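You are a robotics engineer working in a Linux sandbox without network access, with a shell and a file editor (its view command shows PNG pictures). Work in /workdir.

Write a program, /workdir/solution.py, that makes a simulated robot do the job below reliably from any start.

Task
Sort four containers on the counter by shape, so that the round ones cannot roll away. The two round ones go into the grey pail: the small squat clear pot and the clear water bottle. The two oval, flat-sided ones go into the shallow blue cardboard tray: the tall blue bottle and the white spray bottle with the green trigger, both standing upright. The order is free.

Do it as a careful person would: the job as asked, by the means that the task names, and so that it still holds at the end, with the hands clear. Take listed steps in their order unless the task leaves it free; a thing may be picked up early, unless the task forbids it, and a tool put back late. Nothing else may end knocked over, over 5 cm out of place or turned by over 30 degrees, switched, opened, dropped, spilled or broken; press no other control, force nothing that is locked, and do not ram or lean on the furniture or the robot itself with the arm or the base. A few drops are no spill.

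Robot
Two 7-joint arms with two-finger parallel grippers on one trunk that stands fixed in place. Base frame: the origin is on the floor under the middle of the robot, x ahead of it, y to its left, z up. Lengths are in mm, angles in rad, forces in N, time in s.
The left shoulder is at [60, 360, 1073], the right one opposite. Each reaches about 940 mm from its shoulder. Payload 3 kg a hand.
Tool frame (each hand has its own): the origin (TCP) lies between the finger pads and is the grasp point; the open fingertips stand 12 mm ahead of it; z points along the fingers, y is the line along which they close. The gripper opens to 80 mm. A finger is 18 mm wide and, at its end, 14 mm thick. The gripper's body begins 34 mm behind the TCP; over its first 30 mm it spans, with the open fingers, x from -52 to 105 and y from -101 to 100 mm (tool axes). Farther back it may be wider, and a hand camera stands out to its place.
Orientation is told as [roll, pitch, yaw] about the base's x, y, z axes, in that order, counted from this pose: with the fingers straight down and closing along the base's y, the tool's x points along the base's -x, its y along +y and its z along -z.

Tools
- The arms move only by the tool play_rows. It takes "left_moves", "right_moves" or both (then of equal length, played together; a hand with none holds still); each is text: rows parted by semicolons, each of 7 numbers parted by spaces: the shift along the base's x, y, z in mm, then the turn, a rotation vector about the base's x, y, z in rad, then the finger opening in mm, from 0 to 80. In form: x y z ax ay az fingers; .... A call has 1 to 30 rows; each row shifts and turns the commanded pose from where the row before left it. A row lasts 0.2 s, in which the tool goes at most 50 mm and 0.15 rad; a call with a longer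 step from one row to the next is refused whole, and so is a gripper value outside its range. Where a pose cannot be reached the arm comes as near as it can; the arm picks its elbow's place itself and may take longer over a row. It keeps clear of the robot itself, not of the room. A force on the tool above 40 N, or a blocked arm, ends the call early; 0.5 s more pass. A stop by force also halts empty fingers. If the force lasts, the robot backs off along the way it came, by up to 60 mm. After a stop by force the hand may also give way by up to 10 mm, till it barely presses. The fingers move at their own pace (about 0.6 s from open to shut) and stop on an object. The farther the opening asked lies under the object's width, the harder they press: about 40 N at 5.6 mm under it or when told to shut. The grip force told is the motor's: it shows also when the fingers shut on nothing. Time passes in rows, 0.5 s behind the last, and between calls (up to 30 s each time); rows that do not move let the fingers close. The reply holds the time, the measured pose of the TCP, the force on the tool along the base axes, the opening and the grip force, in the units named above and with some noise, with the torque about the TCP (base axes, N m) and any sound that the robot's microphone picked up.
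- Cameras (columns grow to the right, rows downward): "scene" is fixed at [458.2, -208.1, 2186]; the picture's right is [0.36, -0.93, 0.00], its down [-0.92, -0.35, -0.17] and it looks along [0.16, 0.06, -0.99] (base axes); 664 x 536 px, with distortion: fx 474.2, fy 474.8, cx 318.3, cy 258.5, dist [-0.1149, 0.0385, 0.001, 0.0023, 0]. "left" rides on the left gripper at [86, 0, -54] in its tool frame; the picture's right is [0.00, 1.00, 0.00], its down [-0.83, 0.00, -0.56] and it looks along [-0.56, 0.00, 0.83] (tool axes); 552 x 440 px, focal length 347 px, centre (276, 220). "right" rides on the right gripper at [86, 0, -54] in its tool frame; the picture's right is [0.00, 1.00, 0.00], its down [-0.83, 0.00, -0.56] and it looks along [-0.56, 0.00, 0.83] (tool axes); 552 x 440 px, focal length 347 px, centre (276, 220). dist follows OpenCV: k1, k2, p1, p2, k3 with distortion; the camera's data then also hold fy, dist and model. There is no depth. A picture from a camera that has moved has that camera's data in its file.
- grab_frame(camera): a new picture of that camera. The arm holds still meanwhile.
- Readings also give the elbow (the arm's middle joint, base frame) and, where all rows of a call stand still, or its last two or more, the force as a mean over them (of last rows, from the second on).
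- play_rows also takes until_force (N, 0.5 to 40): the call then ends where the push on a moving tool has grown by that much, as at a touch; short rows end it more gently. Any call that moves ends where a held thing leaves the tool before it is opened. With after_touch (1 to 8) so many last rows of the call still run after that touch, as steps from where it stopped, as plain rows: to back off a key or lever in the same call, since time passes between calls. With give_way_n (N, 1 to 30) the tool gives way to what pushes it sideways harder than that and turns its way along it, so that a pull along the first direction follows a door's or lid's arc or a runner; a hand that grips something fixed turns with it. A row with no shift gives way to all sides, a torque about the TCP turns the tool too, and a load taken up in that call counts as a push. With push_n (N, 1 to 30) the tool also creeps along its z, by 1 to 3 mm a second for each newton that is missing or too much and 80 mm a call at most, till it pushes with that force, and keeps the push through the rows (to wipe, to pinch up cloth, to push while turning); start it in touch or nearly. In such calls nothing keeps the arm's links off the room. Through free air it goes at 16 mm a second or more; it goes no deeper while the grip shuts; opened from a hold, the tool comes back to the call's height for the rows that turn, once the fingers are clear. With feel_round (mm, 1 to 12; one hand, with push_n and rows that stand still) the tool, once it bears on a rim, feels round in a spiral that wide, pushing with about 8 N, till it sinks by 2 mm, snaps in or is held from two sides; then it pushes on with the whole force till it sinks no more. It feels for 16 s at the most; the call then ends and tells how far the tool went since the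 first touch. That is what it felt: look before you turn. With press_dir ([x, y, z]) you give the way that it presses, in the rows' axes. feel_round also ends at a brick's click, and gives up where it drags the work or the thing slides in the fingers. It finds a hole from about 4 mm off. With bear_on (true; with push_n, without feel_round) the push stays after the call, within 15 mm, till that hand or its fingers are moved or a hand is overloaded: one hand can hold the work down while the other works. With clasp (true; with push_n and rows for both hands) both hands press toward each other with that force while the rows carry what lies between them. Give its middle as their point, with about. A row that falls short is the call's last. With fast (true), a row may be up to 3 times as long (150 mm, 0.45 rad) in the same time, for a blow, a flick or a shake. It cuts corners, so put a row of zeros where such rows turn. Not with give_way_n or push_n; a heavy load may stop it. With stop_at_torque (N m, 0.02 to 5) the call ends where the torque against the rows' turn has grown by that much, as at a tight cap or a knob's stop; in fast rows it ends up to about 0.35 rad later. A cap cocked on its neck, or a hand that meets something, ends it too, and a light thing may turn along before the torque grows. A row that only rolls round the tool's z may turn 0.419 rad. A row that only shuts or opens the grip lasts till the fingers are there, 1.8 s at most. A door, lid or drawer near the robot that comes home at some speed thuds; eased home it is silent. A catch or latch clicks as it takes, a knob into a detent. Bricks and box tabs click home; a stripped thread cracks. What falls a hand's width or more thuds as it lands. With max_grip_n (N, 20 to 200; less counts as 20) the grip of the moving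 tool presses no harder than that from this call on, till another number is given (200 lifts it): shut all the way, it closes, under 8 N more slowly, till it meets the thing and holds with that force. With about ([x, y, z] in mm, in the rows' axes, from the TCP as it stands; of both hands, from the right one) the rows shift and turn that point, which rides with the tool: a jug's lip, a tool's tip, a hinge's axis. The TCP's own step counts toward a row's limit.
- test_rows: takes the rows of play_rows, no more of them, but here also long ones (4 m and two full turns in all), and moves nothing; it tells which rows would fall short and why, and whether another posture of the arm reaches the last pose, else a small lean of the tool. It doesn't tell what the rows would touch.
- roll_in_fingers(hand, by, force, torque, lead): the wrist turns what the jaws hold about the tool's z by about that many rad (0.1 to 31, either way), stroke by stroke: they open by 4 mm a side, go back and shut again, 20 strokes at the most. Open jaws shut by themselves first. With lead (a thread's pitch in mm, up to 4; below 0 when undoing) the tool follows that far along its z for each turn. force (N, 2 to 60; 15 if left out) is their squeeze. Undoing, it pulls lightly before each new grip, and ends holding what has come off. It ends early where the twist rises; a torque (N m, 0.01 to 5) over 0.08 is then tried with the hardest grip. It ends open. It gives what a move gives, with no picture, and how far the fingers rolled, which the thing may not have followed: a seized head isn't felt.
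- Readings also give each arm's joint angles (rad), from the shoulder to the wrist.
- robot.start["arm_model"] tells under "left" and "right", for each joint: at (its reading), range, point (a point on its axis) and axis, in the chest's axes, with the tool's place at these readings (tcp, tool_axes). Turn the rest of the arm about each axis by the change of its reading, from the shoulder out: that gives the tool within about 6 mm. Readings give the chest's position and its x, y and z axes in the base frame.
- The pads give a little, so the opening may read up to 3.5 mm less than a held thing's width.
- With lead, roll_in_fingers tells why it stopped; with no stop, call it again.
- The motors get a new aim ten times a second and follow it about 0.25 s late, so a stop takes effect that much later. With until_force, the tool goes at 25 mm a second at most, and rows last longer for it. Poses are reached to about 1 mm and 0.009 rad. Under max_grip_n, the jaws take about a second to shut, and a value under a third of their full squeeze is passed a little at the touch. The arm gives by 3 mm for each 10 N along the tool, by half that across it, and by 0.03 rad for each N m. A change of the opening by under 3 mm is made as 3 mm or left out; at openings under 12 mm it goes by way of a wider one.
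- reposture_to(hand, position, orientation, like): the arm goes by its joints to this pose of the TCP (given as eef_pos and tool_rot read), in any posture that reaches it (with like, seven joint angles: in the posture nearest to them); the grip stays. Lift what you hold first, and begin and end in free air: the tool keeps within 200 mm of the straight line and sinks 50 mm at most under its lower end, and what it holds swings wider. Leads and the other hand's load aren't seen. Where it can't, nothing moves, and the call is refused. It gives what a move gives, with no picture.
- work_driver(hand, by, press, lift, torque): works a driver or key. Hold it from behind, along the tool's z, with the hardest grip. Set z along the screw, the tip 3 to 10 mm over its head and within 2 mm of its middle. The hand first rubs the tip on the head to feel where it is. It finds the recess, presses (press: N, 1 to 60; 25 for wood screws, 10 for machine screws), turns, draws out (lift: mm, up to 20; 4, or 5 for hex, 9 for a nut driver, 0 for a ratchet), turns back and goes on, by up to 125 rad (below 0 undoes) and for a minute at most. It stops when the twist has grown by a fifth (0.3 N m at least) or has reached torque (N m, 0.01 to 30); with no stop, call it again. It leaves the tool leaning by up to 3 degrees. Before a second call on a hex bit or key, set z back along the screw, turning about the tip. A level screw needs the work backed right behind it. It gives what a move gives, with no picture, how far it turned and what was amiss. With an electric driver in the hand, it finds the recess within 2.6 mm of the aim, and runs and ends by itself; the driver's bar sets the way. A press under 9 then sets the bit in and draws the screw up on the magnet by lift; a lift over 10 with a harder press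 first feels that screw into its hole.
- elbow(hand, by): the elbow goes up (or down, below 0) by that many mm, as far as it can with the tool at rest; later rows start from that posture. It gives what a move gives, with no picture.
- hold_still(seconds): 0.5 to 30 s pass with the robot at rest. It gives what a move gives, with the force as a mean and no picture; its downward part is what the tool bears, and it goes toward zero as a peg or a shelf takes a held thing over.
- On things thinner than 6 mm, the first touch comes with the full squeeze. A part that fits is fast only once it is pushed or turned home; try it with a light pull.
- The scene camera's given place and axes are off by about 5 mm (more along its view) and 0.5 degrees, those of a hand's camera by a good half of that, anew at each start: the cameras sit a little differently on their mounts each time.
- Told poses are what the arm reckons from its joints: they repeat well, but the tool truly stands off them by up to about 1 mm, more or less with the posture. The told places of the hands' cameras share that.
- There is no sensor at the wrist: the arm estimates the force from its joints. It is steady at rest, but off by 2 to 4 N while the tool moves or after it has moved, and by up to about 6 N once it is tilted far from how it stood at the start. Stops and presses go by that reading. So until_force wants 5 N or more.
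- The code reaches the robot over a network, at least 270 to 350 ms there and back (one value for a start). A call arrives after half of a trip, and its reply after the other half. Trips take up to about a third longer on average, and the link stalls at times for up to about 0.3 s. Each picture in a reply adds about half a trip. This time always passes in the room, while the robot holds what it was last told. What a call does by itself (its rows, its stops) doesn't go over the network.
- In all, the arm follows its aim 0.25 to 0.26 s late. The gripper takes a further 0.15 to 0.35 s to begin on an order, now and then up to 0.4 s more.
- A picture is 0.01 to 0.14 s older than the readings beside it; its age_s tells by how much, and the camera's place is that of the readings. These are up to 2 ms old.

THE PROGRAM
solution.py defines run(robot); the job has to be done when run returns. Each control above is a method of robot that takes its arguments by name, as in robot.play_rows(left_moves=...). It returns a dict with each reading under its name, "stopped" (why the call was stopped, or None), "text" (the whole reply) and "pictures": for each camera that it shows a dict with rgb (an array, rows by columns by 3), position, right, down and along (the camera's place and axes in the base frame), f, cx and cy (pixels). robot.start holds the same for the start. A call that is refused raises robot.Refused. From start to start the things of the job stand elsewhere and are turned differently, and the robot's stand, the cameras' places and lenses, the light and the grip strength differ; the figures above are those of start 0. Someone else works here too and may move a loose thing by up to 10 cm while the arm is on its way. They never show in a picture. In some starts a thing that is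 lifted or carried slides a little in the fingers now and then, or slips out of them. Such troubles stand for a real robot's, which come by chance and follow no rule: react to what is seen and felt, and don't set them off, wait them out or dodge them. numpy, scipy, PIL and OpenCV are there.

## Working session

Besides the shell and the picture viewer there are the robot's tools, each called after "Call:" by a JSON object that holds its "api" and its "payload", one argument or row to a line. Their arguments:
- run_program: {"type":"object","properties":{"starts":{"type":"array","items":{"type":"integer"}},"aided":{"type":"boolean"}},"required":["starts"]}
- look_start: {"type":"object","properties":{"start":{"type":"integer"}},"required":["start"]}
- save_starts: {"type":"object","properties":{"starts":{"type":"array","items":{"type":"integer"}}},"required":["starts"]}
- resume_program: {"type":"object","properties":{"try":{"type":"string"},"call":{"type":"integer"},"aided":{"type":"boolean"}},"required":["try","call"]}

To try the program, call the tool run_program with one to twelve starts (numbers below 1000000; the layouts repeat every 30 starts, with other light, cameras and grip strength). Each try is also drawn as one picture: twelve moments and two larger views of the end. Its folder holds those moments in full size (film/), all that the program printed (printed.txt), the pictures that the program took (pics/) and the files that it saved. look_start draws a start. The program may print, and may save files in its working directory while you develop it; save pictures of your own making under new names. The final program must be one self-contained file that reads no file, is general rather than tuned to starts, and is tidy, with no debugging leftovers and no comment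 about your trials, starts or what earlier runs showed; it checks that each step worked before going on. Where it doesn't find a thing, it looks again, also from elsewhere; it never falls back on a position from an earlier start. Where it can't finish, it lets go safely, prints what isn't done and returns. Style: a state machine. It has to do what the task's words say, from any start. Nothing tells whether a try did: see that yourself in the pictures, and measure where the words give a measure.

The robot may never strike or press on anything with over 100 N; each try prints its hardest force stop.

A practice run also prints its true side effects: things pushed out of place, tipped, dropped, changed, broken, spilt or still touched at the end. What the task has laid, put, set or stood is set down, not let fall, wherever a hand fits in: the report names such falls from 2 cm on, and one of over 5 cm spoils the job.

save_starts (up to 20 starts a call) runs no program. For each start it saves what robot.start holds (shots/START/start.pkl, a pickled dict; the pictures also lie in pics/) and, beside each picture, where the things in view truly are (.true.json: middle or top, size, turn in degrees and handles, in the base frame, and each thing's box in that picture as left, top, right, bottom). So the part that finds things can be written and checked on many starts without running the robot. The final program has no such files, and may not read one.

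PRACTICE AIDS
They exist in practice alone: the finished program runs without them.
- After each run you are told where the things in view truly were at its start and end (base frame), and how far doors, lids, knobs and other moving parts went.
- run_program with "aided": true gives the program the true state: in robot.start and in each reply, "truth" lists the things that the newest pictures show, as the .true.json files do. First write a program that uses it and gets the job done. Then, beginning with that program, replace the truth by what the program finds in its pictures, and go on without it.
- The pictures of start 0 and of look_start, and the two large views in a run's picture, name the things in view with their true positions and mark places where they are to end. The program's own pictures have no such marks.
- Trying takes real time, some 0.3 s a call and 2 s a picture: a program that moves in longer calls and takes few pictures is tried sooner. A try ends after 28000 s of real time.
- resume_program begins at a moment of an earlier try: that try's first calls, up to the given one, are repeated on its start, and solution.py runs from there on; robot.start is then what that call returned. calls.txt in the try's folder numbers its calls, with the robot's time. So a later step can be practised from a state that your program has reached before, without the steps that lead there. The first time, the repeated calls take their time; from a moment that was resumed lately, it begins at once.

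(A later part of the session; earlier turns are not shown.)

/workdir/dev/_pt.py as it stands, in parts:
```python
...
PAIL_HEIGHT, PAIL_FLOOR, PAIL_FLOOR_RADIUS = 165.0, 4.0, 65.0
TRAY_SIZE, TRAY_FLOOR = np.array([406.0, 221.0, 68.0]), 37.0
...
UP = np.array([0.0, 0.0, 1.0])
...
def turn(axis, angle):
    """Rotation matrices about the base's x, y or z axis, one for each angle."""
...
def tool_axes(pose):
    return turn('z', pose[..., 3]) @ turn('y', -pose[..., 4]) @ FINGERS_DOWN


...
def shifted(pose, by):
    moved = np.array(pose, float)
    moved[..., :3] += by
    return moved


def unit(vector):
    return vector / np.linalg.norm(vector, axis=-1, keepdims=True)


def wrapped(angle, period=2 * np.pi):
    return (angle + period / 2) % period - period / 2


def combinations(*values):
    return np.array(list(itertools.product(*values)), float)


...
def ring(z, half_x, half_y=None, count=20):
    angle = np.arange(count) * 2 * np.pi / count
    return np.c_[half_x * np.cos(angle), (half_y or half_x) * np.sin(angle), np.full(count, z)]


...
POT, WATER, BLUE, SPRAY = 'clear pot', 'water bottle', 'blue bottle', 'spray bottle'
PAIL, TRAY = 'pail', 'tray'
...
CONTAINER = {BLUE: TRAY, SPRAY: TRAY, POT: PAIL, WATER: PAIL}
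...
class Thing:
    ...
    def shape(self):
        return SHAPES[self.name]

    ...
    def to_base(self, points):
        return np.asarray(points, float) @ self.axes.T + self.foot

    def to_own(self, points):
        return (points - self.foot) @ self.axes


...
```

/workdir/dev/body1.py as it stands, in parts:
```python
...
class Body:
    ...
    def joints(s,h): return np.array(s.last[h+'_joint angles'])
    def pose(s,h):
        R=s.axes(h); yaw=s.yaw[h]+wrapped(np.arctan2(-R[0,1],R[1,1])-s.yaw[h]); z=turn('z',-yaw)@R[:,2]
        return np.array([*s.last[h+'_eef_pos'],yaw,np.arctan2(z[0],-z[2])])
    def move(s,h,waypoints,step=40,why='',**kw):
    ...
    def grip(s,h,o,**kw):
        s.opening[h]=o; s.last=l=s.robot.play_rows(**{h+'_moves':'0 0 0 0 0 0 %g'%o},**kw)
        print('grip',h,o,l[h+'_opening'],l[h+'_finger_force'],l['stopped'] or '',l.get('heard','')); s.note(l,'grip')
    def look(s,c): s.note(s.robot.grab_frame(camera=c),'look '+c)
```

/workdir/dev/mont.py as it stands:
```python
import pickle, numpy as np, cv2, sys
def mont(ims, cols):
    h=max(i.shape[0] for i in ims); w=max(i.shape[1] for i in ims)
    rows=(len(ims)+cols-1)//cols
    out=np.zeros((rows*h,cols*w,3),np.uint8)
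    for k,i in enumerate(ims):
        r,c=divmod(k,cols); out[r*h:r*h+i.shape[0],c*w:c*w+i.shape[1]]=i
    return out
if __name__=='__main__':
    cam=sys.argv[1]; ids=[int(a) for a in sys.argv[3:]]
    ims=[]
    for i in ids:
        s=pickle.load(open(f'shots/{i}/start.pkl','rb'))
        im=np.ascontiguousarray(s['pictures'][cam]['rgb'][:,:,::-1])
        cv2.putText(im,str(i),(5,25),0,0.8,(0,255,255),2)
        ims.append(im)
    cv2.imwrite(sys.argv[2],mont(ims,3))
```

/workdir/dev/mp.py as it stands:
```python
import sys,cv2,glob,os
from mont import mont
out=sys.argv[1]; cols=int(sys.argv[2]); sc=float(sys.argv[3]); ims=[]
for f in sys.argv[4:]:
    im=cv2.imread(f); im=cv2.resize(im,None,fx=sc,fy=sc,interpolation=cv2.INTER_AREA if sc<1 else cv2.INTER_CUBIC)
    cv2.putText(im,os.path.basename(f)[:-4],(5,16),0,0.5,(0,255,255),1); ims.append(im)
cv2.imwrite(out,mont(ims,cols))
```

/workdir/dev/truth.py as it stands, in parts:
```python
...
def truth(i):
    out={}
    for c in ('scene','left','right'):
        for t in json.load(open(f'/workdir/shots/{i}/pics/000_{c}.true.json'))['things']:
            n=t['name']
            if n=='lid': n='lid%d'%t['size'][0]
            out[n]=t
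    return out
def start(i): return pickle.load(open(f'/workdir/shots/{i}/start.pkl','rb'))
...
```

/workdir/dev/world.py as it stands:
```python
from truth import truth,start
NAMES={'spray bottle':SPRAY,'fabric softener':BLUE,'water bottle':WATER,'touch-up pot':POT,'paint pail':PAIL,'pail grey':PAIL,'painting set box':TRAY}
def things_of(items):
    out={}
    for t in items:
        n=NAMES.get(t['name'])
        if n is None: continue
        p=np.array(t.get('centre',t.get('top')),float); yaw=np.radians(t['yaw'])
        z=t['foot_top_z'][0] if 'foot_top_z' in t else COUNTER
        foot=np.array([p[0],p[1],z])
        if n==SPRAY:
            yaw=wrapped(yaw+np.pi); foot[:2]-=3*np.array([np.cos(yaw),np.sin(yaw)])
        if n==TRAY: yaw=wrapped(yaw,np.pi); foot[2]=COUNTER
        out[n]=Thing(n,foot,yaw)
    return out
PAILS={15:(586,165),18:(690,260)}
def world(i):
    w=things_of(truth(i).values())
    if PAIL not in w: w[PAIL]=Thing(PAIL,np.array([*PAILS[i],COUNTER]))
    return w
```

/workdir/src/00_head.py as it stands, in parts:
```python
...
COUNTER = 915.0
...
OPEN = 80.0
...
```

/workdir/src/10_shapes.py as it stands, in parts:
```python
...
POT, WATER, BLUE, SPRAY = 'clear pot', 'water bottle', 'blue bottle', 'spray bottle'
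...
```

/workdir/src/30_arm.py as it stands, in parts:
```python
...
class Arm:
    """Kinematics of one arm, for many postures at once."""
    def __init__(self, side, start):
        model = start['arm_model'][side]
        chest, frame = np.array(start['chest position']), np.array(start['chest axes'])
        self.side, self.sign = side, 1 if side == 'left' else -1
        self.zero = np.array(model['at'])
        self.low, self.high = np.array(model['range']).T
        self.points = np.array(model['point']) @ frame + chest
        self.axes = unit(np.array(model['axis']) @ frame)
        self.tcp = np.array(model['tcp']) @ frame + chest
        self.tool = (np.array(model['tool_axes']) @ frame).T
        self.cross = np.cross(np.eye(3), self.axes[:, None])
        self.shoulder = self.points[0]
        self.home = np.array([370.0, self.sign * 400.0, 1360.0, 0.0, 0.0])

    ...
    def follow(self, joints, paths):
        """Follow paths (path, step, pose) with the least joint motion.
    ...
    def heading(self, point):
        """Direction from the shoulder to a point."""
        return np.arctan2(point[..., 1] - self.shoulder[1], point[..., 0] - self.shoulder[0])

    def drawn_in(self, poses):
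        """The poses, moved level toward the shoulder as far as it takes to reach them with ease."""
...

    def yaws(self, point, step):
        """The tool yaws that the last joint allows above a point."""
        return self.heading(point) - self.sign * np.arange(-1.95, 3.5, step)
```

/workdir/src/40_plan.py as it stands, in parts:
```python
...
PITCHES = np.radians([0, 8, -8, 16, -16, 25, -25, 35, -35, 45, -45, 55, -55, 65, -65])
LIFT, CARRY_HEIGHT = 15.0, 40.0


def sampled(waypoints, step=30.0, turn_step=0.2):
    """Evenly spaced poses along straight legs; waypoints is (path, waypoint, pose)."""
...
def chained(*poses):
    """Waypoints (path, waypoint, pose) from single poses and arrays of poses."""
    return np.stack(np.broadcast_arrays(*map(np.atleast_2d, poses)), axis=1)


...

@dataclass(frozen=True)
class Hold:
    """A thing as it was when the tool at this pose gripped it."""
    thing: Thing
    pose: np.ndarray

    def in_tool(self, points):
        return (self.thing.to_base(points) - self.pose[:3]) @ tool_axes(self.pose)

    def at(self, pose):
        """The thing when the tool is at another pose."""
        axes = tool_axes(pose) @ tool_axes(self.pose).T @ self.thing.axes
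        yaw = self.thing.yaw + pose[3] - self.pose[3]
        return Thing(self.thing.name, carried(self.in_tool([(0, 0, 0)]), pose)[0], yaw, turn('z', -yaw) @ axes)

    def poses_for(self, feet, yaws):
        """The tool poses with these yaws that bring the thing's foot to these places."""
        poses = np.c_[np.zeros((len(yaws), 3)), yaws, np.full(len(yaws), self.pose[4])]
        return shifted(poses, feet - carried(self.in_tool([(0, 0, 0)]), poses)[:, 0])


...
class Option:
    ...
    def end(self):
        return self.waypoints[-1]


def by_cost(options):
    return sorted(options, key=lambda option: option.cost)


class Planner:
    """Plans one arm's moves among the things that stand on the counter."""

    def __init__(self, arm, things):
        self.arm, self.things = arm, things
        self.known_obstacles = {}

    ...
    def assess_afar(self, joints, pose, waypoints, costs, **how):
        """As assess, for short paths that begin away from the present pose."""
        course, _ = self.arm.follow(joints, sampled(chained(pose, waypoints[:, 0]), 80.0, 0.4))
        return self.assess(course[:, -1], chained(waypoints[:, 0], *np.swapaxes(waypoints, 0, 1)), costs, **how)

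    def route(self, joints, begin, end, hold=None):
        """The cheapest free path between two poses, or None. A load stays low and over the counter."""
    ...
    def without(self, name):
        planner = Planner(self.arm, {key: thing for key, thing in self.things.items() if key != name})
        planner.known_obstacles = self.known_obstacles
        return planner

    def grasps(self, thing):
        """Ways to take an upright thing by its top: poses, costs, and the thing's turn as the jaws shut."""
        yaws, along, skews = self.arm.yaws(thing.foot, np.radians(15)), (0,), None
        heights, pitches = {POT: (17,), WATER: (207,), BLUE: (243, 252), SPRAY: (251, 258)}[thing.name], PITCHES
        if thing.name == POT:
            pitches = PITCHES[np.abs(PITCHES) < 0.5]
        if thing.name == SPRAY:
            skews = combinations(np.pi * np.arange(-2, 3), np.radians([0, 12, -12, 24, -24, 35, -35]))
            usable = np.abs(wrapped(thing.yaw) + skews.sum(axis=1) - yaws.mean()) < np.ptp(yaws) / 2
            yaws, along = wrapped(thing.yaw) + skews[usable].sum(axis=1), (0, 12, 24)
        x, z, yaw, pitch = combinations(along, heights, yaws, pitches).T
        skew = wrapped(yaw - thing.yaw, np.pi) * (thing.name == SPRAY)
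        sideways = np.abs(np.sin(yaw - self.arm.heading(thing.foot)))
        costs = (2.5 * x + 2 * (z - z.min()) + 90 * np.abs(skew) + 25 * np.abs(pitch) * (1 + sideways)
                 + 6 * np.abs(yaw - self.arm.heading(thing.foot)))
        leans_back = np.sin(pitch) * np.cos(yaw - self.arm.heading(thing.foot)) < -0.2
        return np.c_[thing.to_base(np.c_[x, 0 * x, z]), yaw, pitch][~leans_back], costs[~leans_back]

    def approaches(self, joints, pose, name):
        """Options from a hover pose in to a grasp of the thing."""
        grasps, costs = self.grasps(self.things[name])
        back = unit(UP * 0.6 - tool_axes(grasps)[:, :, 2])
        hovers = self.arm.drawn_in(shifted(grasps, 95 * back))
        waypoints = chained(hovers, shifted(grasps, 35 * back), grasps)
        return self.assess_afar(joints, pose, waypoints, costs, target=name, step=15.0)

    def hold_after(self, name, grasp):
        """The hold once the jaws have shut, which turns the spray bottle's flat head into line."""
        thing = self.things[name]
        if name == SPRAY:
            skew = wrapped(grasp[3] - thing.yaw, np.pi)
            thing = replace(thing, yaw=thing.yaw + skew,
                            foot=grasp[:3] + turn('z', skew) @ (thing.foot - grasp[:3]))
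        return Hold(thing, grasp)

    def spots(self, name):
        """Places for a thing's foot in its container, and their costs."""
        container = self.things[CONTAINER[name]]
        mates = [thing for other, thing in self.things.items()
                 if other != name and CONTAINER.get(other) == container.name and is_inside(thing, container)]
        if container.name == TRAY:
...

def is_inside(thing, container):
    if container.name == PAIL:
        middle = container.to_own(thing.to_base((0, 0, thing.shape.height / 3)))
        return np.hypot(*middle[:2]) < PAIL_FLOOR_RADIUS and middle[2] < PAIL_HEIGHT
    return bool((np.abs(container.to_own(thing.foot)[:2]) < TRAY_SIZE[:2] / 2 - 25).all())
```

Call:
{"api": "resume_program", "payload": {
  "try": "006_start4",
  "call": 63,
  "aided": true
}}

```text
start 4: the program ran to its end; ended at 117 s after 3 calls; force stops 0; side effects: none; picture: runs/011_start4/film.png
truly, at the start (base frame, mm): spray bottle middle [893.0, -235.0, 1050.0], turned -173.0 degrees; painting set box top [655.0, -650.0, 918.0], turned -169.0 degrees; fabric softener middle [570.0, -257.0, 1046.0], turned -121.0 degrees; touch-up pot middle [576.0, -32.0, 925.0], turned 164.0 degrees; pail grey top [595.0, 249.0, 919.0], turned 8.0 degrees; water bottle middle [755.0, -77.0, 1021.0], turned 96.0 degrees; lid middle [570.0, -257.0, 1163.0], turned -121.0 degrees; lid middle [755.0, -77.0, 1125.0], turned 96.0 degrees; paint pail middle [595.0, 249.0, 998.0], turned 8.0 degrees
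truly, at the end (base frame, mm): spray bottle middle [540.0, -674.0, 1087.0], turned -167.0 degrees; painting set box top [655.0, -650.0, 918.0], turned -169.0 degrees; fabric softener middle [733.0, -636.0, 1083.0], turned -113.0 degrees; touch-up pot middle [593.0, 248.0, 950.0], turned 147.0 degrees; pail grey top [595.0, 249.0, 919.0], turned 8.0 degrees; water bottle middle [755.0, -77.0, 1021.0], turned 96.0 degrees; paint pail middle [595.0, 249.0, 998.0], turned 8.0 degrees; terry rag middle [640.0, 464.0, 927.0], its own corners [[556.0, 501.0, 922.0], [526.0, 458.0, 925.0], [696.0, 460.0, 933.0], [744.0, 513.0, 919.0]], 35% lying open; small terry rag middle [790.0, 401.0, 929.0], its own corners [[819.0, 498.0, 921.0], [786.0, 490.0, 933.0], [766.0, 315.0, 925.0], [819.0, 301.0, 918.0]], 33% lying open; peninsula top drawer middle [705.0, 276.0, 774.0], slid to 0.0 (shut 0.0, open 400.0); mini roller cover middle [868.0, 105.0, 933.0], turned -64.0 degrees; lid middle [755.0, -77.0, 1125.0], turned 96.0 degrees; spray bottle trigger middle [576.0, -666.0, 1177.0], turned to -0.0 degrees (shut 0.0, open 20.0); spray paint can middle [958.0, 90.0, 1016.0], turned 80.0 degrees; roller cover middle [985.0, 178.0, 945.0], turned 2.0 degrees; smoke alarm pack middle [972.0, 315.0, 940.0], turned -101.0 degrees
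truly, parts that move: peninsula top drawer slides from 0 (shut) to 400 (open) mm: 0 at the start, 0 to 0 on the way, 0 at the end; spray bottle trigger turns from 0 (shut) to 20 (open) degrees: -0 at the start, -0 to -0 on the way, -0 at the end
67.0 0.0 thud [{'name': 'touch-up pot', 'centre': [593.0, 248.0, 950.0], 'size': [66.0, 66.0, 20.0], 'yaw': 147.0, 'tilt': 79, 'foot_top_z': [907.0, 992.0]}]
69.9 0.1 None [{'name': 'touch-up pot', 'centre': [593.0, 248.0, 950.0], 'size': [66.0, 66.0, 20.0], 'yaw': 147.0, 'tilt': 79, 'foot_top_z': [907.0, 992.0]}]
80.0 0.0 None [{'name': 'touch-up pot', 'centre': [593.0, 248.0, 950.0], 'size': [66.0, 66.0, 20.0], 'yaw': 147.0, 'tilt': 79, 'foot_top_z': [907.0, 992.0]}]
```

Call:
{"api": "resume_program", "payload": {
  "try": "005_start2",
  "call": 58,
  "aided": true
}}

```text
start 2: the program ran to its end; ended at 102 s after 3 calls; force stops 0; side effects: none; picture: runs/012_start2/film.png
truly, at the start (base frame, mm): spray bottle middle [929.0, -276.0, 1050.0], turned -160.0 degrees; painting set box top [655.0, -600.0, 918.0], turned -169.0 degrees; fabric softener middle [541.0, -334.0, 1046.0], turned -87.0 degrees; touch-up pot middle [668.0, 49.0, 925.0], turned -11.0 degrees; water bottle middle [550.0, 12.0, 1021.0], turned -153.0 degrees; lid middle [550.0, 12.0, 1125.0], turned -153.0 degrees; lid middle [541.0, -334.0, 1163.0], turned -87.0 degrees; paint pail middle [571.0, 297.0, 998.0], turned 141.0 degrees
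truly, at the end (base frame, mm): spray bottle middle [535.0, -624.0, 1087.0], turned -164.0 degrees; painting set box top [655.0, -600.0, 918.0], turned -169.0 degrees; fabric softener middle [732.0, -584.0, 1083.0], turned -97.0 degrees; touch-up pot middle [580.0, 293.0, 950.0], turned 34.0 degrees; water bottle middle [550.0, 12.0, 1021.0], turned -153.0 degrees; paint pail middle [571.0, 297.0, 998.0], turned 141.0 degrees; terry rag middle [640.0, 513.0, 927.0], its own corners [[556.0, 551.0, 922.0], [527.0, 508.0, 925.0], [696.0, 510.0, 933.0], [744.0, 563.0, 919.0]], 35% lying open; lid middle [550.0, 12.0, 1125.0], turned -153.0 degrees; small terry rag middle [790.0, 450.0, 929.0], its own corners [[819.0, 548.0, 921.0], [786.0, 540.0, 933.0], [766.0, 364.0, 925.0], [819.0, 351.0, 918.0]], 33% lying open; peninsula top drawer middle [705.0, 325.0, 774.0], slid to 0.0 (shut 0.0, open 400.0); spray bottle trigger middle [570.0, -614.0, 1177.0], turned to -0.0 degrees (shut 0.0, open 20.0); mini roller cover middle [868.0, 155.0, 933.0], turned -64.0 degrees; spray paint can middle [958.0, 140.0, 1016.0], turned 80.0 degrees; lid middle [732.0, -584.0, 1200.0], turned -97.0 degrees; roller cover middle [985.0, 228.0, 945.0], turned 2.0 degrees; smoke alarm pack middle [972.0, 365.0, 940.0], turned -101.0 degrees
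truly, parts that move: spray bottle trigger turns from 0 (shut) to 20 (open) degrees: -0 at the start, -0 to -0 on the way, -0 at the end; peninsula top drawer slides from 0 (shut) to 400 (open) mm: 0 at the start, 0 to 0 on the way, 0 at the end
67.4 0.0 thud [{'name': 'touch-up pot', 'centre': [580.0, 293.0, 950.0], 'size': [66.0, 66.0, 20.0], 'yaw': 34.0, 'tilt': 79, 'foot_top_z': [907.0, 992.0]}]
70.4 0.1 None [{'name': 'touch-up pot', 'centre': [580.0, 293.0, 950.0], 'size': [66.0, 66.0, 20.0], 'yaw': 34.0, 'tilt': 79, 'foot_top_z': [907.0, 992.0]}]
80.0 0.1 None [{'name': 'touch-up pot', 'centre': [580.0, 293.0, 950.0], 'size': [66.0, 66.0, 20.0], 'yaw': 34.0, 'tilt': 79, 'foot_top_z': [907.0, 992.0]}]
```

```bash
cd /workdir; cat > solution.py <<'E'
def run(robot):
    r=robot.play_rows(left_moves='0 0 40 0 0 0 0;0 0 40 0 0 0 0;0 -40 0 0 0 0 0;0 -40 0 0 0 0 0;0 -40 0 0 0 0 0;0 40 0 0 0 0 0;0 40 0 0 0 0 0;0 40 0 0 0 0 0;0 0 -40 0 0 0 0;0 0 -20 0 0 0 0;0 0 -20 0 0 0 0')
    r=robot.grab_frame(camera='left')
    print([t for t in r['truth'] if 'pot' in t['name']])
    r=robot.play_rows(left_moves='0 0 0 0 0 0 80')
    print([t for t in r['truth'] if 'pot' in t['name']])
E
```

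```text
(no output)
```

Call:
{"api": "resume_program", "payload": {
  "try": "006_start4",
  "call": 63,
  "aided": true
}}

```text
start 4: the program ran to its end; ended at 118 s after 3 calls; force stops 0; side effects: none; picture: runs/013_start4/film.png
truly, at the start (base frame, mm): spray bottle middle [893.0, -235.0, 1050.0], turned -173.0 degrees; painting set box top [655.0, -650.0, 918.0], turned -169.0 degrees; fabric softener middle [570.0, -257.0, 1046.0], turned -121.0 degrees; touch-up pot middle [576.0, -32.0, 925.0], turned 164.0 degrees; pail grey top [595.0, 249.0, 919.0], turned 8.0 degrees; water bottle middle [755.0, -77.0, 1021.0], turned 96.0 degrees; lid middle [570.0, -257.0, 1163.0], turned -121.0 degrees; lid middle [755.0, -77.0, 1125.0], turned 96.0 degrees; paint pail middle [595.0, 249.0, 998.0], turned 8.0 degrees
truly, at the end (base frame, mm): spray bottle middle [540.0, -674.0, 1087.0], turned -167.0 degrees; painting set box top [655.0, -650.0, 918.0], turned -169.0 degrees; fabric softener middle [733.0, -636.0, 1083.0], turned -113.0 degrees; touch-up pot middle [614.0, 259.0, 950.0], turned 126.0 degrees; pail grey top [595.0, 249.0, 919.0], turned 8.0 degrees; water bottle middle [755.0, -77.0, 1021.0], turned 96.0 degrees; paint pail middle [595.0, 249.0, 998.0], turned 8.0 degrees; terry rag middle [640.0, 464.0, 927.0], its own corners [[556.0, 501.0, 922.0], [526.0, 458.0, 925.0], [696.0, 460.0, 933.0], [744.0, 513.0, 919.0]], 35% lying open; small terry rag middle [790.0, 401.0, 929.0], its own corners [[819.0, 498.0, 921.0], [786.0, 490.0, 933.0], [766.0, 315.0, 925.0], [819.0, 301.0, 918.0]], 33% lying open; peninsula top drawer middle [705.0, 276.0, 774.0], slid to 0.0 (shut 0.0, open 400.0); mini roller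 cover middle [868.0, 105.0, 933.0], turned -64.0 degrees; lid middle [755.0, -77.0, 1125.0], turned 96.0 degrees; spray bottle trigger middle [576.0, -666.0, 1177.0], turned to -0.0 degrees (shut 0.0, open 20.0); spray paint can middle [958.0, 90.0, 1016.0], turned 80.0 degrees; roller cover middle [985.0, 178.0, 945.0], turned 2.0 degrees; smoke alarm pack middle [972.0, 315.0, 940.0], turned -101.0 degrees
truly, parts that move: peninsula top drawer slides from 0 (shut) to 400 (open) mm: 0 at the start, 0 to 0 on the way, 0 at the end; spray bottle trigger turns from 0 (shut) to 20 (open) degrees: -0 at the start, -0 to -0 on the way, -0 at the end
[{'name': 'touch-up pot', 'centre': [594.0, 249.0, 1045.0], 'size': [66.0, 66.0, 20.0], 'yaw': 160.0, 'tilt': 4, 'foot_top_z': [1032.0, 1059.0]}]
[{'name': 'touch-up pot', 'centre': [614.0, 259.0, 950.0], 'size': [66.0, 66.0, 20.0], 'yaw': 126.0, 'tilt': 79, 'foot_top_z': [902.0, 997.0]}]
```

```bash
cd /workdir; cat > dev/ex4.py <<'E'
import builtins
def run(robot):
    global print
    out=builtins.print; print=lambda *a,**k:None
    b=Body(robot); h='left'; arm=b.arms[h]
    for hh,a in b.arms.items(): b.move(hh,[a.home],why='home')
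    b.look('left'); b.look('right'); b.look('scene')
    P=Planner(arm,dict(b.things)); ap=P.approaches(b.joints(h),b.pose(h),POT)[0]
    rt=P.route(b.joints(h),b.pose(h),ap.waypoints[0]); b.move(h,rt.waypoints[1:]); b.look(h)
    def tilt(r): return [(t['foot_top_z'][1]-t['foot_top_z'][0]-20,t.get('tilt')) for t in r['truth'] if 'pot' in t['name']][0]
    for k in range(12):
        z=[14,17,21][k%3]; yaw=ap.end[3]+0.09*(k//3)
        for _ in range(2):
            f=b.things[POT].foot.copy()
            b.move(h,[np.r_[f[:2],COUNTER+60,yaw,0],np.r_[f[:2],COUNTER+z,yaw,0]],25)
            if np.linalg.norm(b.things[POT].foot-f)<3: break
            b.move(h,[np.r_[f[:2],COUNTER+90,yaw,0]],25)
        b.grip(h,0,max_grip_n=20); o=b.last[h+'_opening']
        ok=b.move(h,[np.r_[f[:2],COUNTER+z+30,yaw,0]],10); T=[tilt(b.last)]
        for _ in range(3):
            b.move(h,[np.r_[f[:2]+(0,60),COUNTER+z+130,yaw,0],np.r_[f[:2],COUNTER+z+30,yaw,0]],20); T.append(tilt(b.last))
        b.move(h,[np.r_[f[:2],COUNTER+z+2,yaw,0]],10)
        b.grip(h,OPEN)
        out(k,z,'open',o,T)
E
cat src/00_head.py src/10_shapes.py src/30_arm.py src/40_plan.py dev/body1.py dev/ex4.py > solution.py
```

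```text
(no output)
```

Call:
{"api": "run_program", "payload": {
  "starts": [4],
  "aided": true
}}

```text
start 4: the program ran to its end; ended at 229 s after 105 calls; force stops 0; side effects: none; picture: runs/014_start4/film.png
truly, at the start (base frame, mm): spray bottle middle [893.0, -235.0, 1050.0], turned -173.0 degrees; painting set box top [655.0, -650.0, 918.0], turned -169.0 degrees; fabric softener middle [570.0, -257.0, 1046.0], turned -121.0 degrees; touch-up pot middle [576.0, -32.0, 925.0], turned 164.0 degrees; pail grey top [595.0, 249.0, 919.0], turned 8.0 degrees; water bottle middle [755.0, -77.0, 1021.0], turned 96.0 degrees; lid middle [570.0, -257.0, 1163.0], turned -121.0 degrees; lid middle [755.0, -77.0, 1125.0], turned 96.0 degrees; paint pail middle [595.0, 249.0, 998.0], turned 8.0 degrees
truly, at the end (base frame, mm): spray bottle middle [893.0, -235.0, 1050.0], turned -173.0 degrees; painting set box top [655.0, -650.0, 918.0], turned -169.0 degrees; fabric softener middle [570.0, -257.0, 1046.0], turned -121.0 degrees; touch-up pot middle [669.0, -21.0, 925.0], turned 172.0 degrees; water bottle middle [755.0, -77.0, 1021.0], turned 96.0 degrees; paint can lid middle [735.0, -222.0, 918.0], turned -90.0 degrees; lid middle [755.0, -77.0, 1125.0], turned 96.0 degrees; mini roller cover middle [868.0, 105.0, 933.0], turned -64.0 degrees; paint pail middle [595.0, 249.0, 998.0], turned 8.0 degrees; door stop box middle [938.0, -118.0, 974.0], turned -162.0 degrees; lid middle [570.0, -257.0, 1163.0], turned -121.0 degrees; spray paint can middle [958.0, 90.0, 1016.0], turned 80.0 degrees; peninsula top drawer middle [705.0, 276.0, 774.0], slid to 0.0 (shut 0.0, open 400.0); entry knob box middle [1032.0, -25.0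, 1007.0], turned -94.0 degrees; roller cover middle [985.0, 178.0, 945.0], turned 2.0 degrees; spray paint can middle [1030.0, 86.0, 1016.0], turned 130.0 degrees
truly, parts that move: peninsula top drawer slides from 0 (shut) to 400 (open) mm: 0 at the start, 0 to 0 on the way, 0 at the end; dishwasher rinse button slides from 0 (shut) to 3 (open) mm: -0 at the start, -0 to -0 on the way, -0 at the end
0 14 open 64.4 [(0.0, 1), (4.0, 3), (5.0, 4), (4.0, 3)]
1 17 open 64.5 [(0.0, 1), (0.0, 0), (0.0, 0), (0.0, 0)]
2 21 open 64.5 [(0.0, 0), (0.0, 0), (6.0, 5), (6.0, 5)]
3 14 open 64.9 [(1.0, 1), (5.0, 3), (4.0, 3), (4.0, 3)]
4 17 open 64.0 [(0.0, 0), (0.0, 0), (6.0, 4), (5.0, 4)]
5 21 open 64.0 [(0.0, 0), (5.0, 4), (5.0, 4), (10.0, 8)]
6 14 open 64.4 [(0.0, 0), (0.0, 0), (3.0, 3), (3.0, 3)]
7 17 open 64.1 [(0.0, 0), (0.0, 0), (-1.0, 0), (0.0, 0)]
8 21 open 64.0 [(0.0, 1), (4.0, 3), (6.0, 4), (5.0, 4)]
9 14 open 65.0 [(0.0, 1), (0.0, 0), (0.0, 1), (0.0, 1)]
10 17 open 64.5 [(1.0, 1), (0.0, 1), (0.0, 0), (0.0, 0)]
11 21 open 64.0 [(-1.0, 0), (0.0, 0), (-1.0, 0), (0.0, 0)]
```

```bash
cd /workdir; python3 - <<'E'
import sys; sys.path.insert(0,'dev')
from truth import truth,start
T=truth(0)
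for n in ('spray bottle','fabric softener','water bottle','touch-up pot','paint pail','pail grey','painting set box'): print(T.get(n))
s=start(0); print(s.keys()); print({k:(v if k!='rgb' else v.shape) for k,v in s['pictures']['left'].items()})
E
P=runs/006_start; python3 dev/mp.py view/m1.png 4 0.8 ${P}4/pics/003_left.png ${P}4/pics/004_right.png ${P}5/pics/003_left.png ${P}5/pics/004_right.png ${P}6/pics/003_left.png ${P}6/pics/004_right.png ${P}7/pics/003_left.png ${P}7/pics/004_right.png ${P}8/pics/003_left.png ${P}8/pics/004_right.png ${P}9/pics/003_left.png ${P}9/pics/004_right.png
```

```text
{'name': 'spray bottle', 'centre': [948.0, -264.0, 1050.0], 'size': [111.0, 58.0, 270.0], 'yaw': 59.0, 'tilt': 0, 'foot_top_z': [915.0, 1185.0], 'box': [248, 311, 304, 440]}
{'name': 'fabric softener', 'centre': [777.0, -322.0, 1046.0], 'size': [112.0, 66.0, 263.0], 'yaw': -163.0, 'tilt': 0, 'foot_top_z': [915.0, 1178.0], 'box': [218, 244, 268, 368]}
{'name': 'water bottle', 'centre': [771.0, -20.0, 1021.0], 'size': [64.0, 64.0, 213.0], 'yaw': 99.0, 'tilt': 0, 'foot_top_z': [915.0, 1128.0], 'box': [386, 250, 448, 339]}
{'name': 'touch-up pot', 'centre': [618.0, -39.0, 925.0], 'size': [66.0, 66.0, 20.0], 'yaw': -170.0, 'tilt': 0, 'foot_top_z': [915.0, 934.0], 'box': [391, 179, 433, 216]}
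{'name': 'paint pail', 'centre': [715.0, 210.0, 998.0], 'size': [164.0, 160.0, 165.0], 'yaw': -12.0, 'tilt': 0, 'foot_top_z': [915.0, 1080.0], 'box': [491, 207, 552, 339]}
{'name': 'pail grey', 'top': [715.0, 210.0, 919.0], 'size': [100.0, 100.0], 'yaw': -12.0}
{'name': 'painting set box', 'top': [705.0, -600.0, 918.0], 'size': [400.0, 215.0], 'yaw': -169.0}
dict_keys(['stopped', 'text', 't', 'left_eef_pos', 'left_tool_rot', 'left_force', 'left_ft_torque', 'left_opening', 'left_finger_force', 'left_joint angles', 'left_elbow', 'right_eef_pos', 'right_tool_rot', 'right_force', 'right_ft_torque', 'right_opening', 'right_finger_force', 'right_joint angles', 'right_elbow', 'chest position', 'chest axes', 'pictures', 'arm_model'])
{'position': array([ 394.3,   63.8, 1373.1]), 'right': array([7.0e-04, 1.0e+00, 3.2e-03]), 'down': array([ 0.8269, -0.0024,  0.5624]), 'along': array([ 0.5624,  0.0022, -0.8269]), 'f': 346.8, 'cx': 276.0, 'cy': 220.0, 'age_s': 0.043, 'rgb': (440, 552, 3)}[ WARN:0@0.052] global loadsave.cpp:275 findDecoder imread_('runs/006_start5/pics/004_right.png'): can't open/read file: check file path/integrity
Traceback (most recent call last):
  File "/workdir/dev/mp.py", line 5, in <module>
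    im=cv2.imread(f); im=cv2.resize(im,None,fx=sc,fy=sc,interpolation=cv2.INTER_AREA if sc<1 else cv2.INTER_CUBIC)
                         ~~~~~~~~~~^^^^^^^^^^^^^^^^^^^^^^^^^^^^^^^^^^^^^^^^^^^^^^^^^^^^^^^^^^^^^^^^^^^^^^^^^^^^^^^
cv2.error: OpenCV(4.12.0) /io/opencv/modules/imgproc/src/resize.cpp:4208: error: (-215:Assertion failed) !ssize.empty() in function 'resize'
```

View /workdir/view/m1.png

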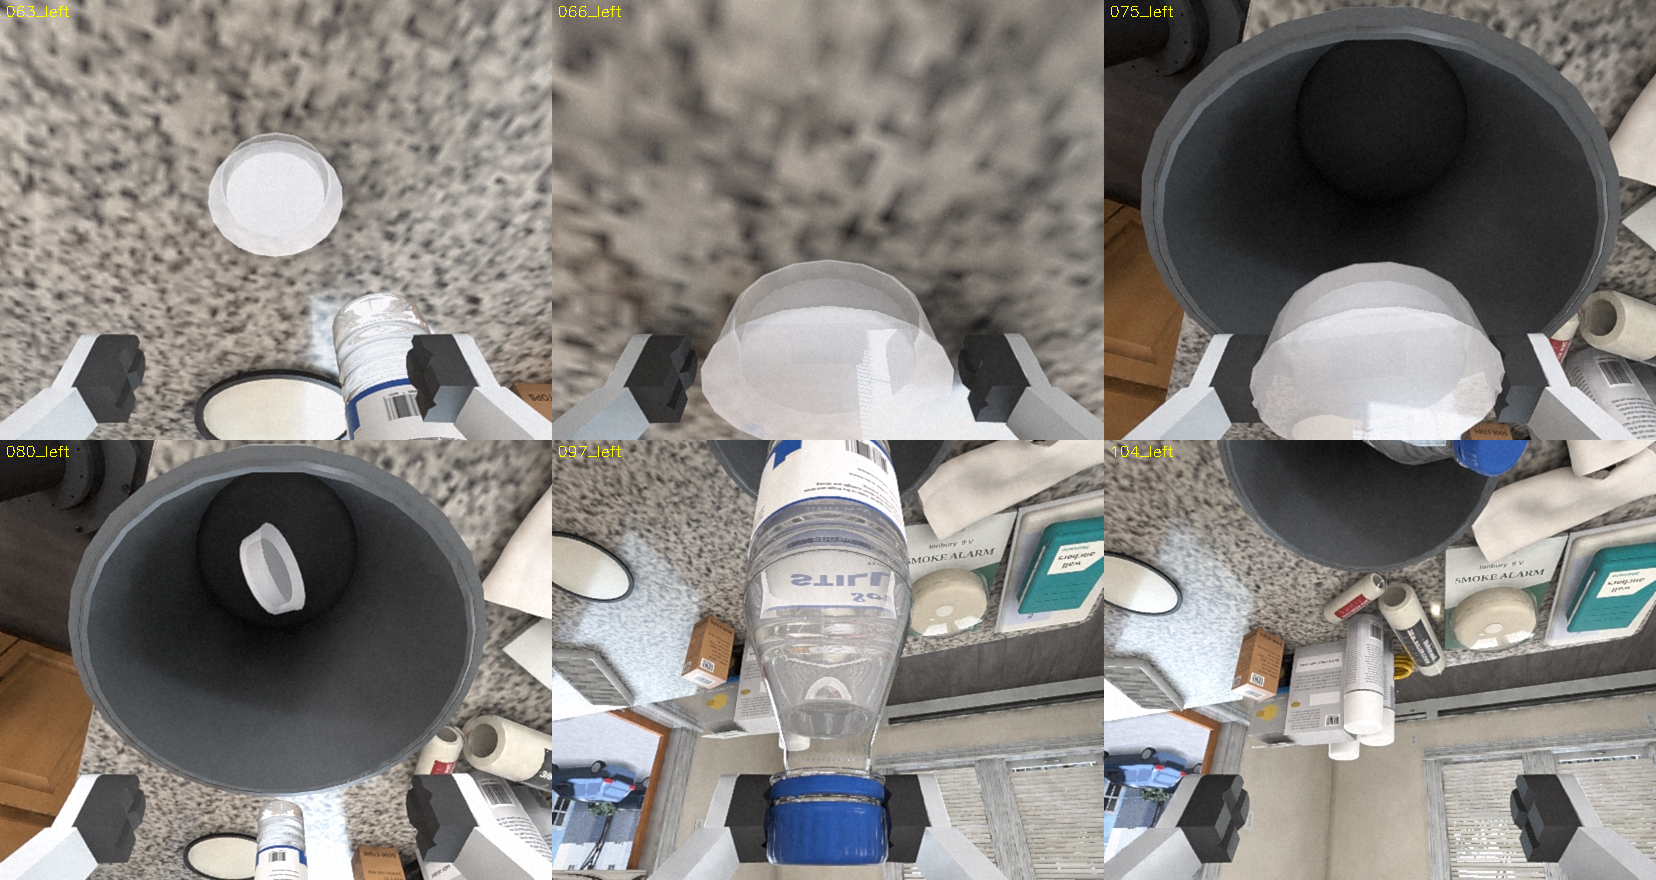

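```bash
cd /workdir; cp -r src src_v1; python3 - <<'E'
s=open('src/40_plan.py').read()
i=s.index('    def grasps(self, thing):')
s=s[:i]+'''    def grasps(self, thing):
        """Poses that take a thing by its top, and their costs."""
        yaws, along = self.arm.yaws(thing.foot, np.radians(15)), (0,)
        if thing.name == SPRAY:
            skews = combinations(np.pi * np.arange(-2, 3), np.radians([0, 12, -12, 24, -24, 35, -35]))
            options = wrapped(thing.yaw) + skews.sum(axis=1)
            yaws, along = options[np.abs(options - yaws.mean()) < np.ptp(yaws) / 2], (0, 12, 24)
        x, z, yaw, pitch = combinations(along, GRIPS[thing.name].heights, yaws, PITCHES).T
        skew = wrapped(yaw - thing.yaw, np.pi) * (thing.name == SPRAY)
        aside = yaw - self.arm.heading(thing.foot)
        costs = (2.5 * x + 2 * (z - z.min()) + 90 * np.abs(skew) + 6 * np.abs(aside)
                 + 25 * np.abs(pitch) * (1 + np.abs(np.sin(aside)))
                 + 200 * np.maximum(-np.sin(pitch) * np.cos(aside), 0))
        return np.c_[thing.to_base(np.c_[x, 0 * x, z]), yaw, pitch], costs

    def approaches(self, joints, pose, name):
        """Options from a hover pose in to a grasp of the thing."""
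        grasps, costs = self.grasps(self.things[name])
        waypoints = chained(*self.arm.backing_off(grasps)[::-1], grasps)
        return self.assess_afar(joints, pose, waypoints, costs, target=name, step=15.0)

    def tray_spots(self, name):
        """Places along the tray's middle: first the far end, then well apart from what stands there."""
        tray = self.things[TRAY]
        spots = tray.to_base(combinations(np.arange(-120, 121, 20), (0,), (TRAY_FLOOR,)))
        for other, thing in self.things.items():
            if other != name and other in CONTAINER and is_inside(thing, tray):
                apart = np.linalg.norm(spots - thing.foot, axis=1)
                return spots, np.where(apart < 130, np.inf, np.maximum(190 - apart, 0))
        farness = np.linalg.norm(spots - self.arm.shoulder, axis=1)
        return spots, 0.6 * np.abs(farness - farness.max() + 25)

    def pail_spots(self):
        """Places for the water bottle: along the wall across from the pot, or else on top of the pot."""
        pail, pot = self.things[PAIL], self.things.get(POT)
        floor = pail.foot + PAIL_FLOOR * UP
        if pot is None or not is_inside(pot, pail):
            return floor[None], np.zeros(1)
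        spots = floor + ring(0, BOTTLE_OFFSET, count=36)
        outline = pot.to_base(pot.shape.surface)[:, :2]
        overlap = 32 - np.linalg.norm(spots[:, None, :2] - outline, axis=2).min(axis=1)
        if pot.upright and overlap.min() > 5:
            return pot.to_base([(0, 0, pot.shape.height)]), np.zeros(1)
        return spots[[overlap.argmin()]], np.zeros(1)

    def placements(self, hold, goal):
        """Feet, tool yaws and costs for letting the held thing go, and the height of the goal's rim."""
        name = hold.thing.name
        if goal == CLEARING:
            spots = self.clearings
            costs, rim = 0.3 * np.linalg.norm(spots[:, :2] - self.things[CONTAINER[name]].foot[:2], axis=1), 10
        elif goal == TRAY:
            (spots, costs), rim = self.tray_spots(name), TRAY_SIZE[2]
        elif name == WATER:
            (spots, costs), rim = self.pail_spots(), PAIL_HEIGHT
        else:
            # The hand does not fit into the pail: the pot goes as deep as the hand allows, to one side.
            yaws = self.arm.yaws(self.things[PAIL].foot, np.radians(15))
            yaw, offset, depth = combinations(yaws, (POT_OFFSET, -POT_OFFSET, 0), np.arange(51, -12, -3)).T
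            feet = np.c_[offset * np.cos(yaw), offset * np.sin(yaw), PAIL_HEIGHT - depth]
            return self.things[PAIL].foot + feet, yaw, 2 * (51 - depth) + 40 * (offset == 0), PAIL_HEIGHT
        index, yaw = combinations(range(len(spots)), self.arm.yaws(spots.mean(axis=0), np.radians(15))).T
        return spots[index.astype(int)], yaw, costs[index.astype(int)], rim

    def descents(self, joints, pose, hold, goal):
        """Options from above the goal down to where the held thing is let go."""
        name = hold.thing.name
        feet, yaws, costs, rim = self.placements(hold, goal)
        places = hold.poses_for(feet, yaws)
        above = shifted(places, np.outer(COUNTER + rim + OVER_RIM - feet[:, 2], UP))
        return self.without(name).assess_afar(
            joints, pose, chained(above, places), costs + 15 * np.abs(yaws - pose[3]), step=15.0,
            target=PAIL if name == POT else None, opening=GRIPS[name].release)

    def delivery(self, joints, pose, hold, goal):
        """The route and the descent that bring a held thing to its goal, or None."""
        for descent in self.descents(joints, pose, hold, goal)[:4]:
            route = self.route(joints, pose, descent.waypoints[0], hold)
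            if route:
                return route, descent
        return None

    def pick(self, joints, pose, name, goal):
        """The cheapest way to fetch a thing such that it can be brought to its goal, or None."""
        candidates, pitches = [], set()
        for approach in self.approaches(joints, pose, name):
            grasp = approach.end
            if grasp[4] in pitches or (candidates and approach.cost > min(c[0] for c in candidates) + 20):
                continue
            pitches.add(grasp[4])
            hold = hold_after(self.things[name], grasp)
            descents = self.descents(approach.joints, grasp, hold, goal)
            if descents:
                candidates.append((approach.cost + descents[0].cost, approach, hold))
        for cost, approach, hold in sorted(candidates, key=lambda candidate: candidate[0]):
            route = self.route(joints, pose, approach.waypoints[0])
            if route and self.delivery(approach.joints, shifted(approach.end, LIFT * UP), hold, goal):
                return Pick(cost, route, approach)
        return None


def hold_after(thing, grasp):
    """The hold once the jaws have shut, which turns the spray bottle's flat head into line."""
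    if thing.name == SPRAY:
        skew = wrapped(grasp[3] - thing.yaw, np.pi)
        thing = replace(thing, yaw=thing.yaw + skew, foot=grasp[:3] + turn('z', skew) @ (thing.foot - grasp[:3]))
    return Hold(thing, grasp)
'''
s=s.replace('''LIFT, CARRY_HEIGHT = 15.0, 40.0
''','''LIFT, CARRY_HEIGHT, OVER_RIM = 15.0, 40.0, 30.0
POT_OFFSET, BOTTLE_OFFSET = 29.0, 36.0
CLEARING = 'clearing'


@dataclass(frozen=True)
class Grip:
    """How a thing is gripped: at which heights, how wide it is there, how hard, and how far to let go."""
    heights: tuple
    width: float
    force: float
    release: float = OPEN


GRIPS = {POT: Grip((17, 22), 64, 20, 73), WATER: Grip((203, 209), 31.5, 40),
         BLUE: Grip((241, 250), 49, 60), SPRAY: Grip((245, 251, 258), 24, 60)}
''')
s=s.replace('''def by_cost(options):''','''@dataclass(frozen=True)
class Pick:
    cost: float
    route: Option
    approach: Option


def by_cost(options):''')
s=s.replace('''    def __init__(self, arm, things):
        self.arm, self.things = arm, things
''','''    def __init__(self, arm, things, clearings=None):
        self.arm, self.things, self.clearings = arm, things, clearings
''')
s=s.replace('''        planner = Planner(self.arm, {key: thing for key, thing in self.things.items() if key != name})
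''','''        others = {key: thing for key, thing in self.things.items() if key != name}
        planner = Planner(self.arm, others, self.clearings)
''')
open('src/40_plan.py','w').write(s)
s=open('src/10_shapes.py').read()
s=s.rstrip('\n')+'''


def is_inside(thing, container):
    middle = container.to_own(thing.to_base((0, 0, thing.shape.height / 3)))
    if container.name == PAIL:
        return bool(np.hypot(*middle[:2]) < PAIL_FLOOR_RADIUS + 15 and middle[2] < PAIL_HEIGHT)
    return bool((np.abs(middle[:2]) < TRAY_SIZE[:2] / 2 - 25).all())


'''
open('src/10_shapes.py','w').write(s)
s=open('src/30_arm.py').read()
s=s.replace("np.array([370.0, self.sign * 400.0, 1360.0, 0.0, 0.0])","np.array([370.0, self.sign * 400.0, 1370.0, -self.sign * 0.55, 0.2])")
s=s.replace('''    def yaws(self''','''    def backing_off(self, grasps):
        """The two poses by which the hand leaves a grasp: just clear of it, and hovering."""
        back = unit(UP * 0.6 - tool_axes(grasps)[..., 2])
        return shifted(grasps, 35 * back), self.drawn_in(shifted(grasps, 95 * back))

    def yaws(self''')
open('src/30_arm.py','w').write(s)
E
cat > dev/plan_test.py <<'E'
import time,sys
def home_joints(arm,s):
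    p=np.array([*s[arm.side+'_eef_pos'],0,0.])
    c,r=arm.follow(np.array(s[arm.side+'_joint angles']),sampled(chained(p,arm.home)))
    return c[0,-1]
for i in [int(a) for a in sys.argv[1:]]:
    s=start(i); w=world(i); arms=[Arm(x,s) for x in ('left','right')]; q={a.side:home_joints(a,s) for a in arms}
    line=f'{i} '; t=time.time()
    for name in (BLUE,SPRAY,POT,WATER):
        for arm in (arms if CONTAINER[name]==PAIL else arms[::-1]):
            P=Planner(arm,w); r=P.pick(q[arm.side],arm.home,name,CONTAINER[name])
            if r: break
        if r is None:
            line+=f'| {name} NONE '; continue
        ap=r.approach; hold=hold_after(w[name],ap.end); rt,de=P.delivery(ap.joints,shifted(ap.end,LIFT*UP),hold,CONTAINER[name])
        g=ap.end; th=hold.at(de.end)
        line+='| %s %s c%.0f z%.0f y%.0f p%.0f '%(name[:2],arm.side[0],r.cost,w[name].to_own(g[:3])[2],*np.degrees(g[3:]))
        if CONTAINER[name]==PAIL: line+='off%.0f h%.0f '%(np.linalg.norm((th.foot-w[PAIL].foot)[:2]),th.foot[2]-919)
        if name==POT: th=replace(th,foot=np.r_[th.foot[:2],919])
        w=dict(w); w[name]=th
    print(line,'%.0fs'%(time.time()-t),flush=True)
E
cat src/00_head.py src/10_shapes.py src/30_arm.py src/40_plan.py dev/world.py dev/plan_test.py > dev/_pt.py; cd dev; export OMP_NUM_THREADS=1; (python3 _pt.py 0 1 2 3 4 5 6 7 8 9 > /tmp/a.txt 2>&1 &) ; python3 _pt.py 10 11 12 13 14 15 16 17 18 19; sleep 15; cat /tmp/a.txt
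```

```text
10 | bl r c33 z241 y6 p8 | sp r c206 z258 y-2 p55 | cl r c193 z17 y-81 p-45 off29 h137 | wa l c48 z203 y-11 p45 off36 h0  16s
11 | bl r c35 z241 y16 p16 | sp r c10 z245 y83 p0 | cl l c20 z17 y36 p0 off29 h116 | wa l c27 z203 y-12 p25 off36 h0  17s
12 | bl r c6 z241 y20 p0 | sp r c28 z245 y-55 p16 | cl l c155 z17 y-120 p-16 off29 h119 | wa l c17 z203 y-25 p0 off36 h0  12s
13 | bl r c11 z241 y2 p8 | sp r c123 z251 y-49 p55 | cl l c13 z17 y-37 p0 off29 h116 | wa l c17 z203 y-19 p25 off36 h0  15s
14 | bl r c37 z250 y-7 p25 | sp r c9 z245 y73 p0 | cl l c18 z17 y16 p0 off29 h116 | wa l c17 z203 y-21 p8 off36 h0  17s
15 | bl r c12 z241 y-6 p8 | sp r c116 z258 y27 p45 | cl l c36 z17 y-2 p8 off29 h116 | wa l c11 z203 y-23 p0 off36 h0  16s
16 | bl r c35 z250 y3 p25 | sp r c12 z245 y-17 p16 | cl l c18 z17 y-77 p0 off29 h116 | wa l c53 z203 y-194 p-45 off36 h0  18s
17 | bl r c13 z241 y7 p8 | sp r c6 z245 y51 p0 | cl l c14 z17 y-37 p0 off29 h116 | wa l c25 z203 y-16 p35 off36 h0  18s
18 | bl r c12 z241 y17 p8 | sp r c161 z251 y-46 p65 | cl l c14 z17 y-21 p0 off29 h116 | wa l c14 z203 y-15 p16 off36 h0  16s
19 | bl r c53 z250 y43 p25 | sp r c2 z245 y13 p0 | cl l c31 z17 y-23 p0 off29 h116 | wa l c29 z203 y-17 p35 off36 h0  17s
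0 | bl r c37 z250 y-4 p25 | sp r c171 z258 y24 p45 | cl l c15 z17 y-29 p0 off29 h116 | wa l c20 z203 y-21 p16 off36 h0  17s
1 | bl r c33 z241 y5 p8 | sp r c38 z245 y7 p16 | cl l c14 z17 y-19 p0 off29 h116 | wa l c13 z203 y-15 p8 off36 h0  17s
2 | bl r c12 z241 y-4 p8 | sp r c39 z251 y20 p45 | cl l c87 z17 y-125 p25 off29 h128 | wa l c17 z203 y-29 p0 off36 h0  15s
3 | bl r c42 z250 y-9 p35 | sp r c26 z251 y-5 p25 | cl l c33 z17 y-48 p8 off29 h116 | wa l c20 z203 y-22 p16 off36 h0  15s
4 | bl r c23 z241 y5 p8 | sp r c36 z245 y7 p35 | cl l c14 z17 y-30 p0 off29 h116 | wa l c19 z203 y-25 p25 off36 h0  17s
5 | bl r c37 z250 y-5 p25 | sp r c12 z245 y9 p16 | cl l c28 z17 y-22 p8 off29 h116 | wa l c16 z203 y-29 p8 off36 h0  14s
Traceback (most recent call last):
  File "/workdir/dev/_pt.py", line 599, in <module>
    s=start(i); w=world(i); arms=[Arm(x,s) for x in ('left','right')]; q={a.side:home_joints(a,s) for a in arms}
                  ~~~~~^^^
  File "/workdir/dev/_pt.py", line 591, in world
    if PAIL not in w: w[PAIL]=Thing(PAIL,np.array([*PAILS[i],COUNTER]))
                                                    ~~~~~^^^
KeyError: 6
```

```bash
cd /workdir; python3 - <<'E'
import sys; sys.path.insert(0,'dev')
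from truth import truth,start
for i in (6,15,18): print(i,sorted(truth(i)))
E
ls runs/006_start6/pics | head -12 | tr '\n' ' '; python3 dev/mp.py view/m1.png 3 0.9 $(ls runs/006_start6/pics/*.png | sed -n 4,6p)
```

```text
6 ['fabric softener', 'lid50', 'painting set box', 'spray bottle', 'spray bottle trigger', 'touch-up pot', 'water bottle']
15 ['fabric softener', 'lid32', 'lid50', 'painting set box', 'spray bottle', 'touch-up pot', 'water bottle']
18 ['fabric softener', 'lid32', 'lid50', 'painting set box', 'spray bottle', 'touch-up pot', 'water bottle']
000_left.json 000_left.png 000_right.json 000_right.png 000_scene.json 000_scene.png 004_left.json 004_left.png 005_right.json 005_right.png 006_scene.json 006_scene.png 
```

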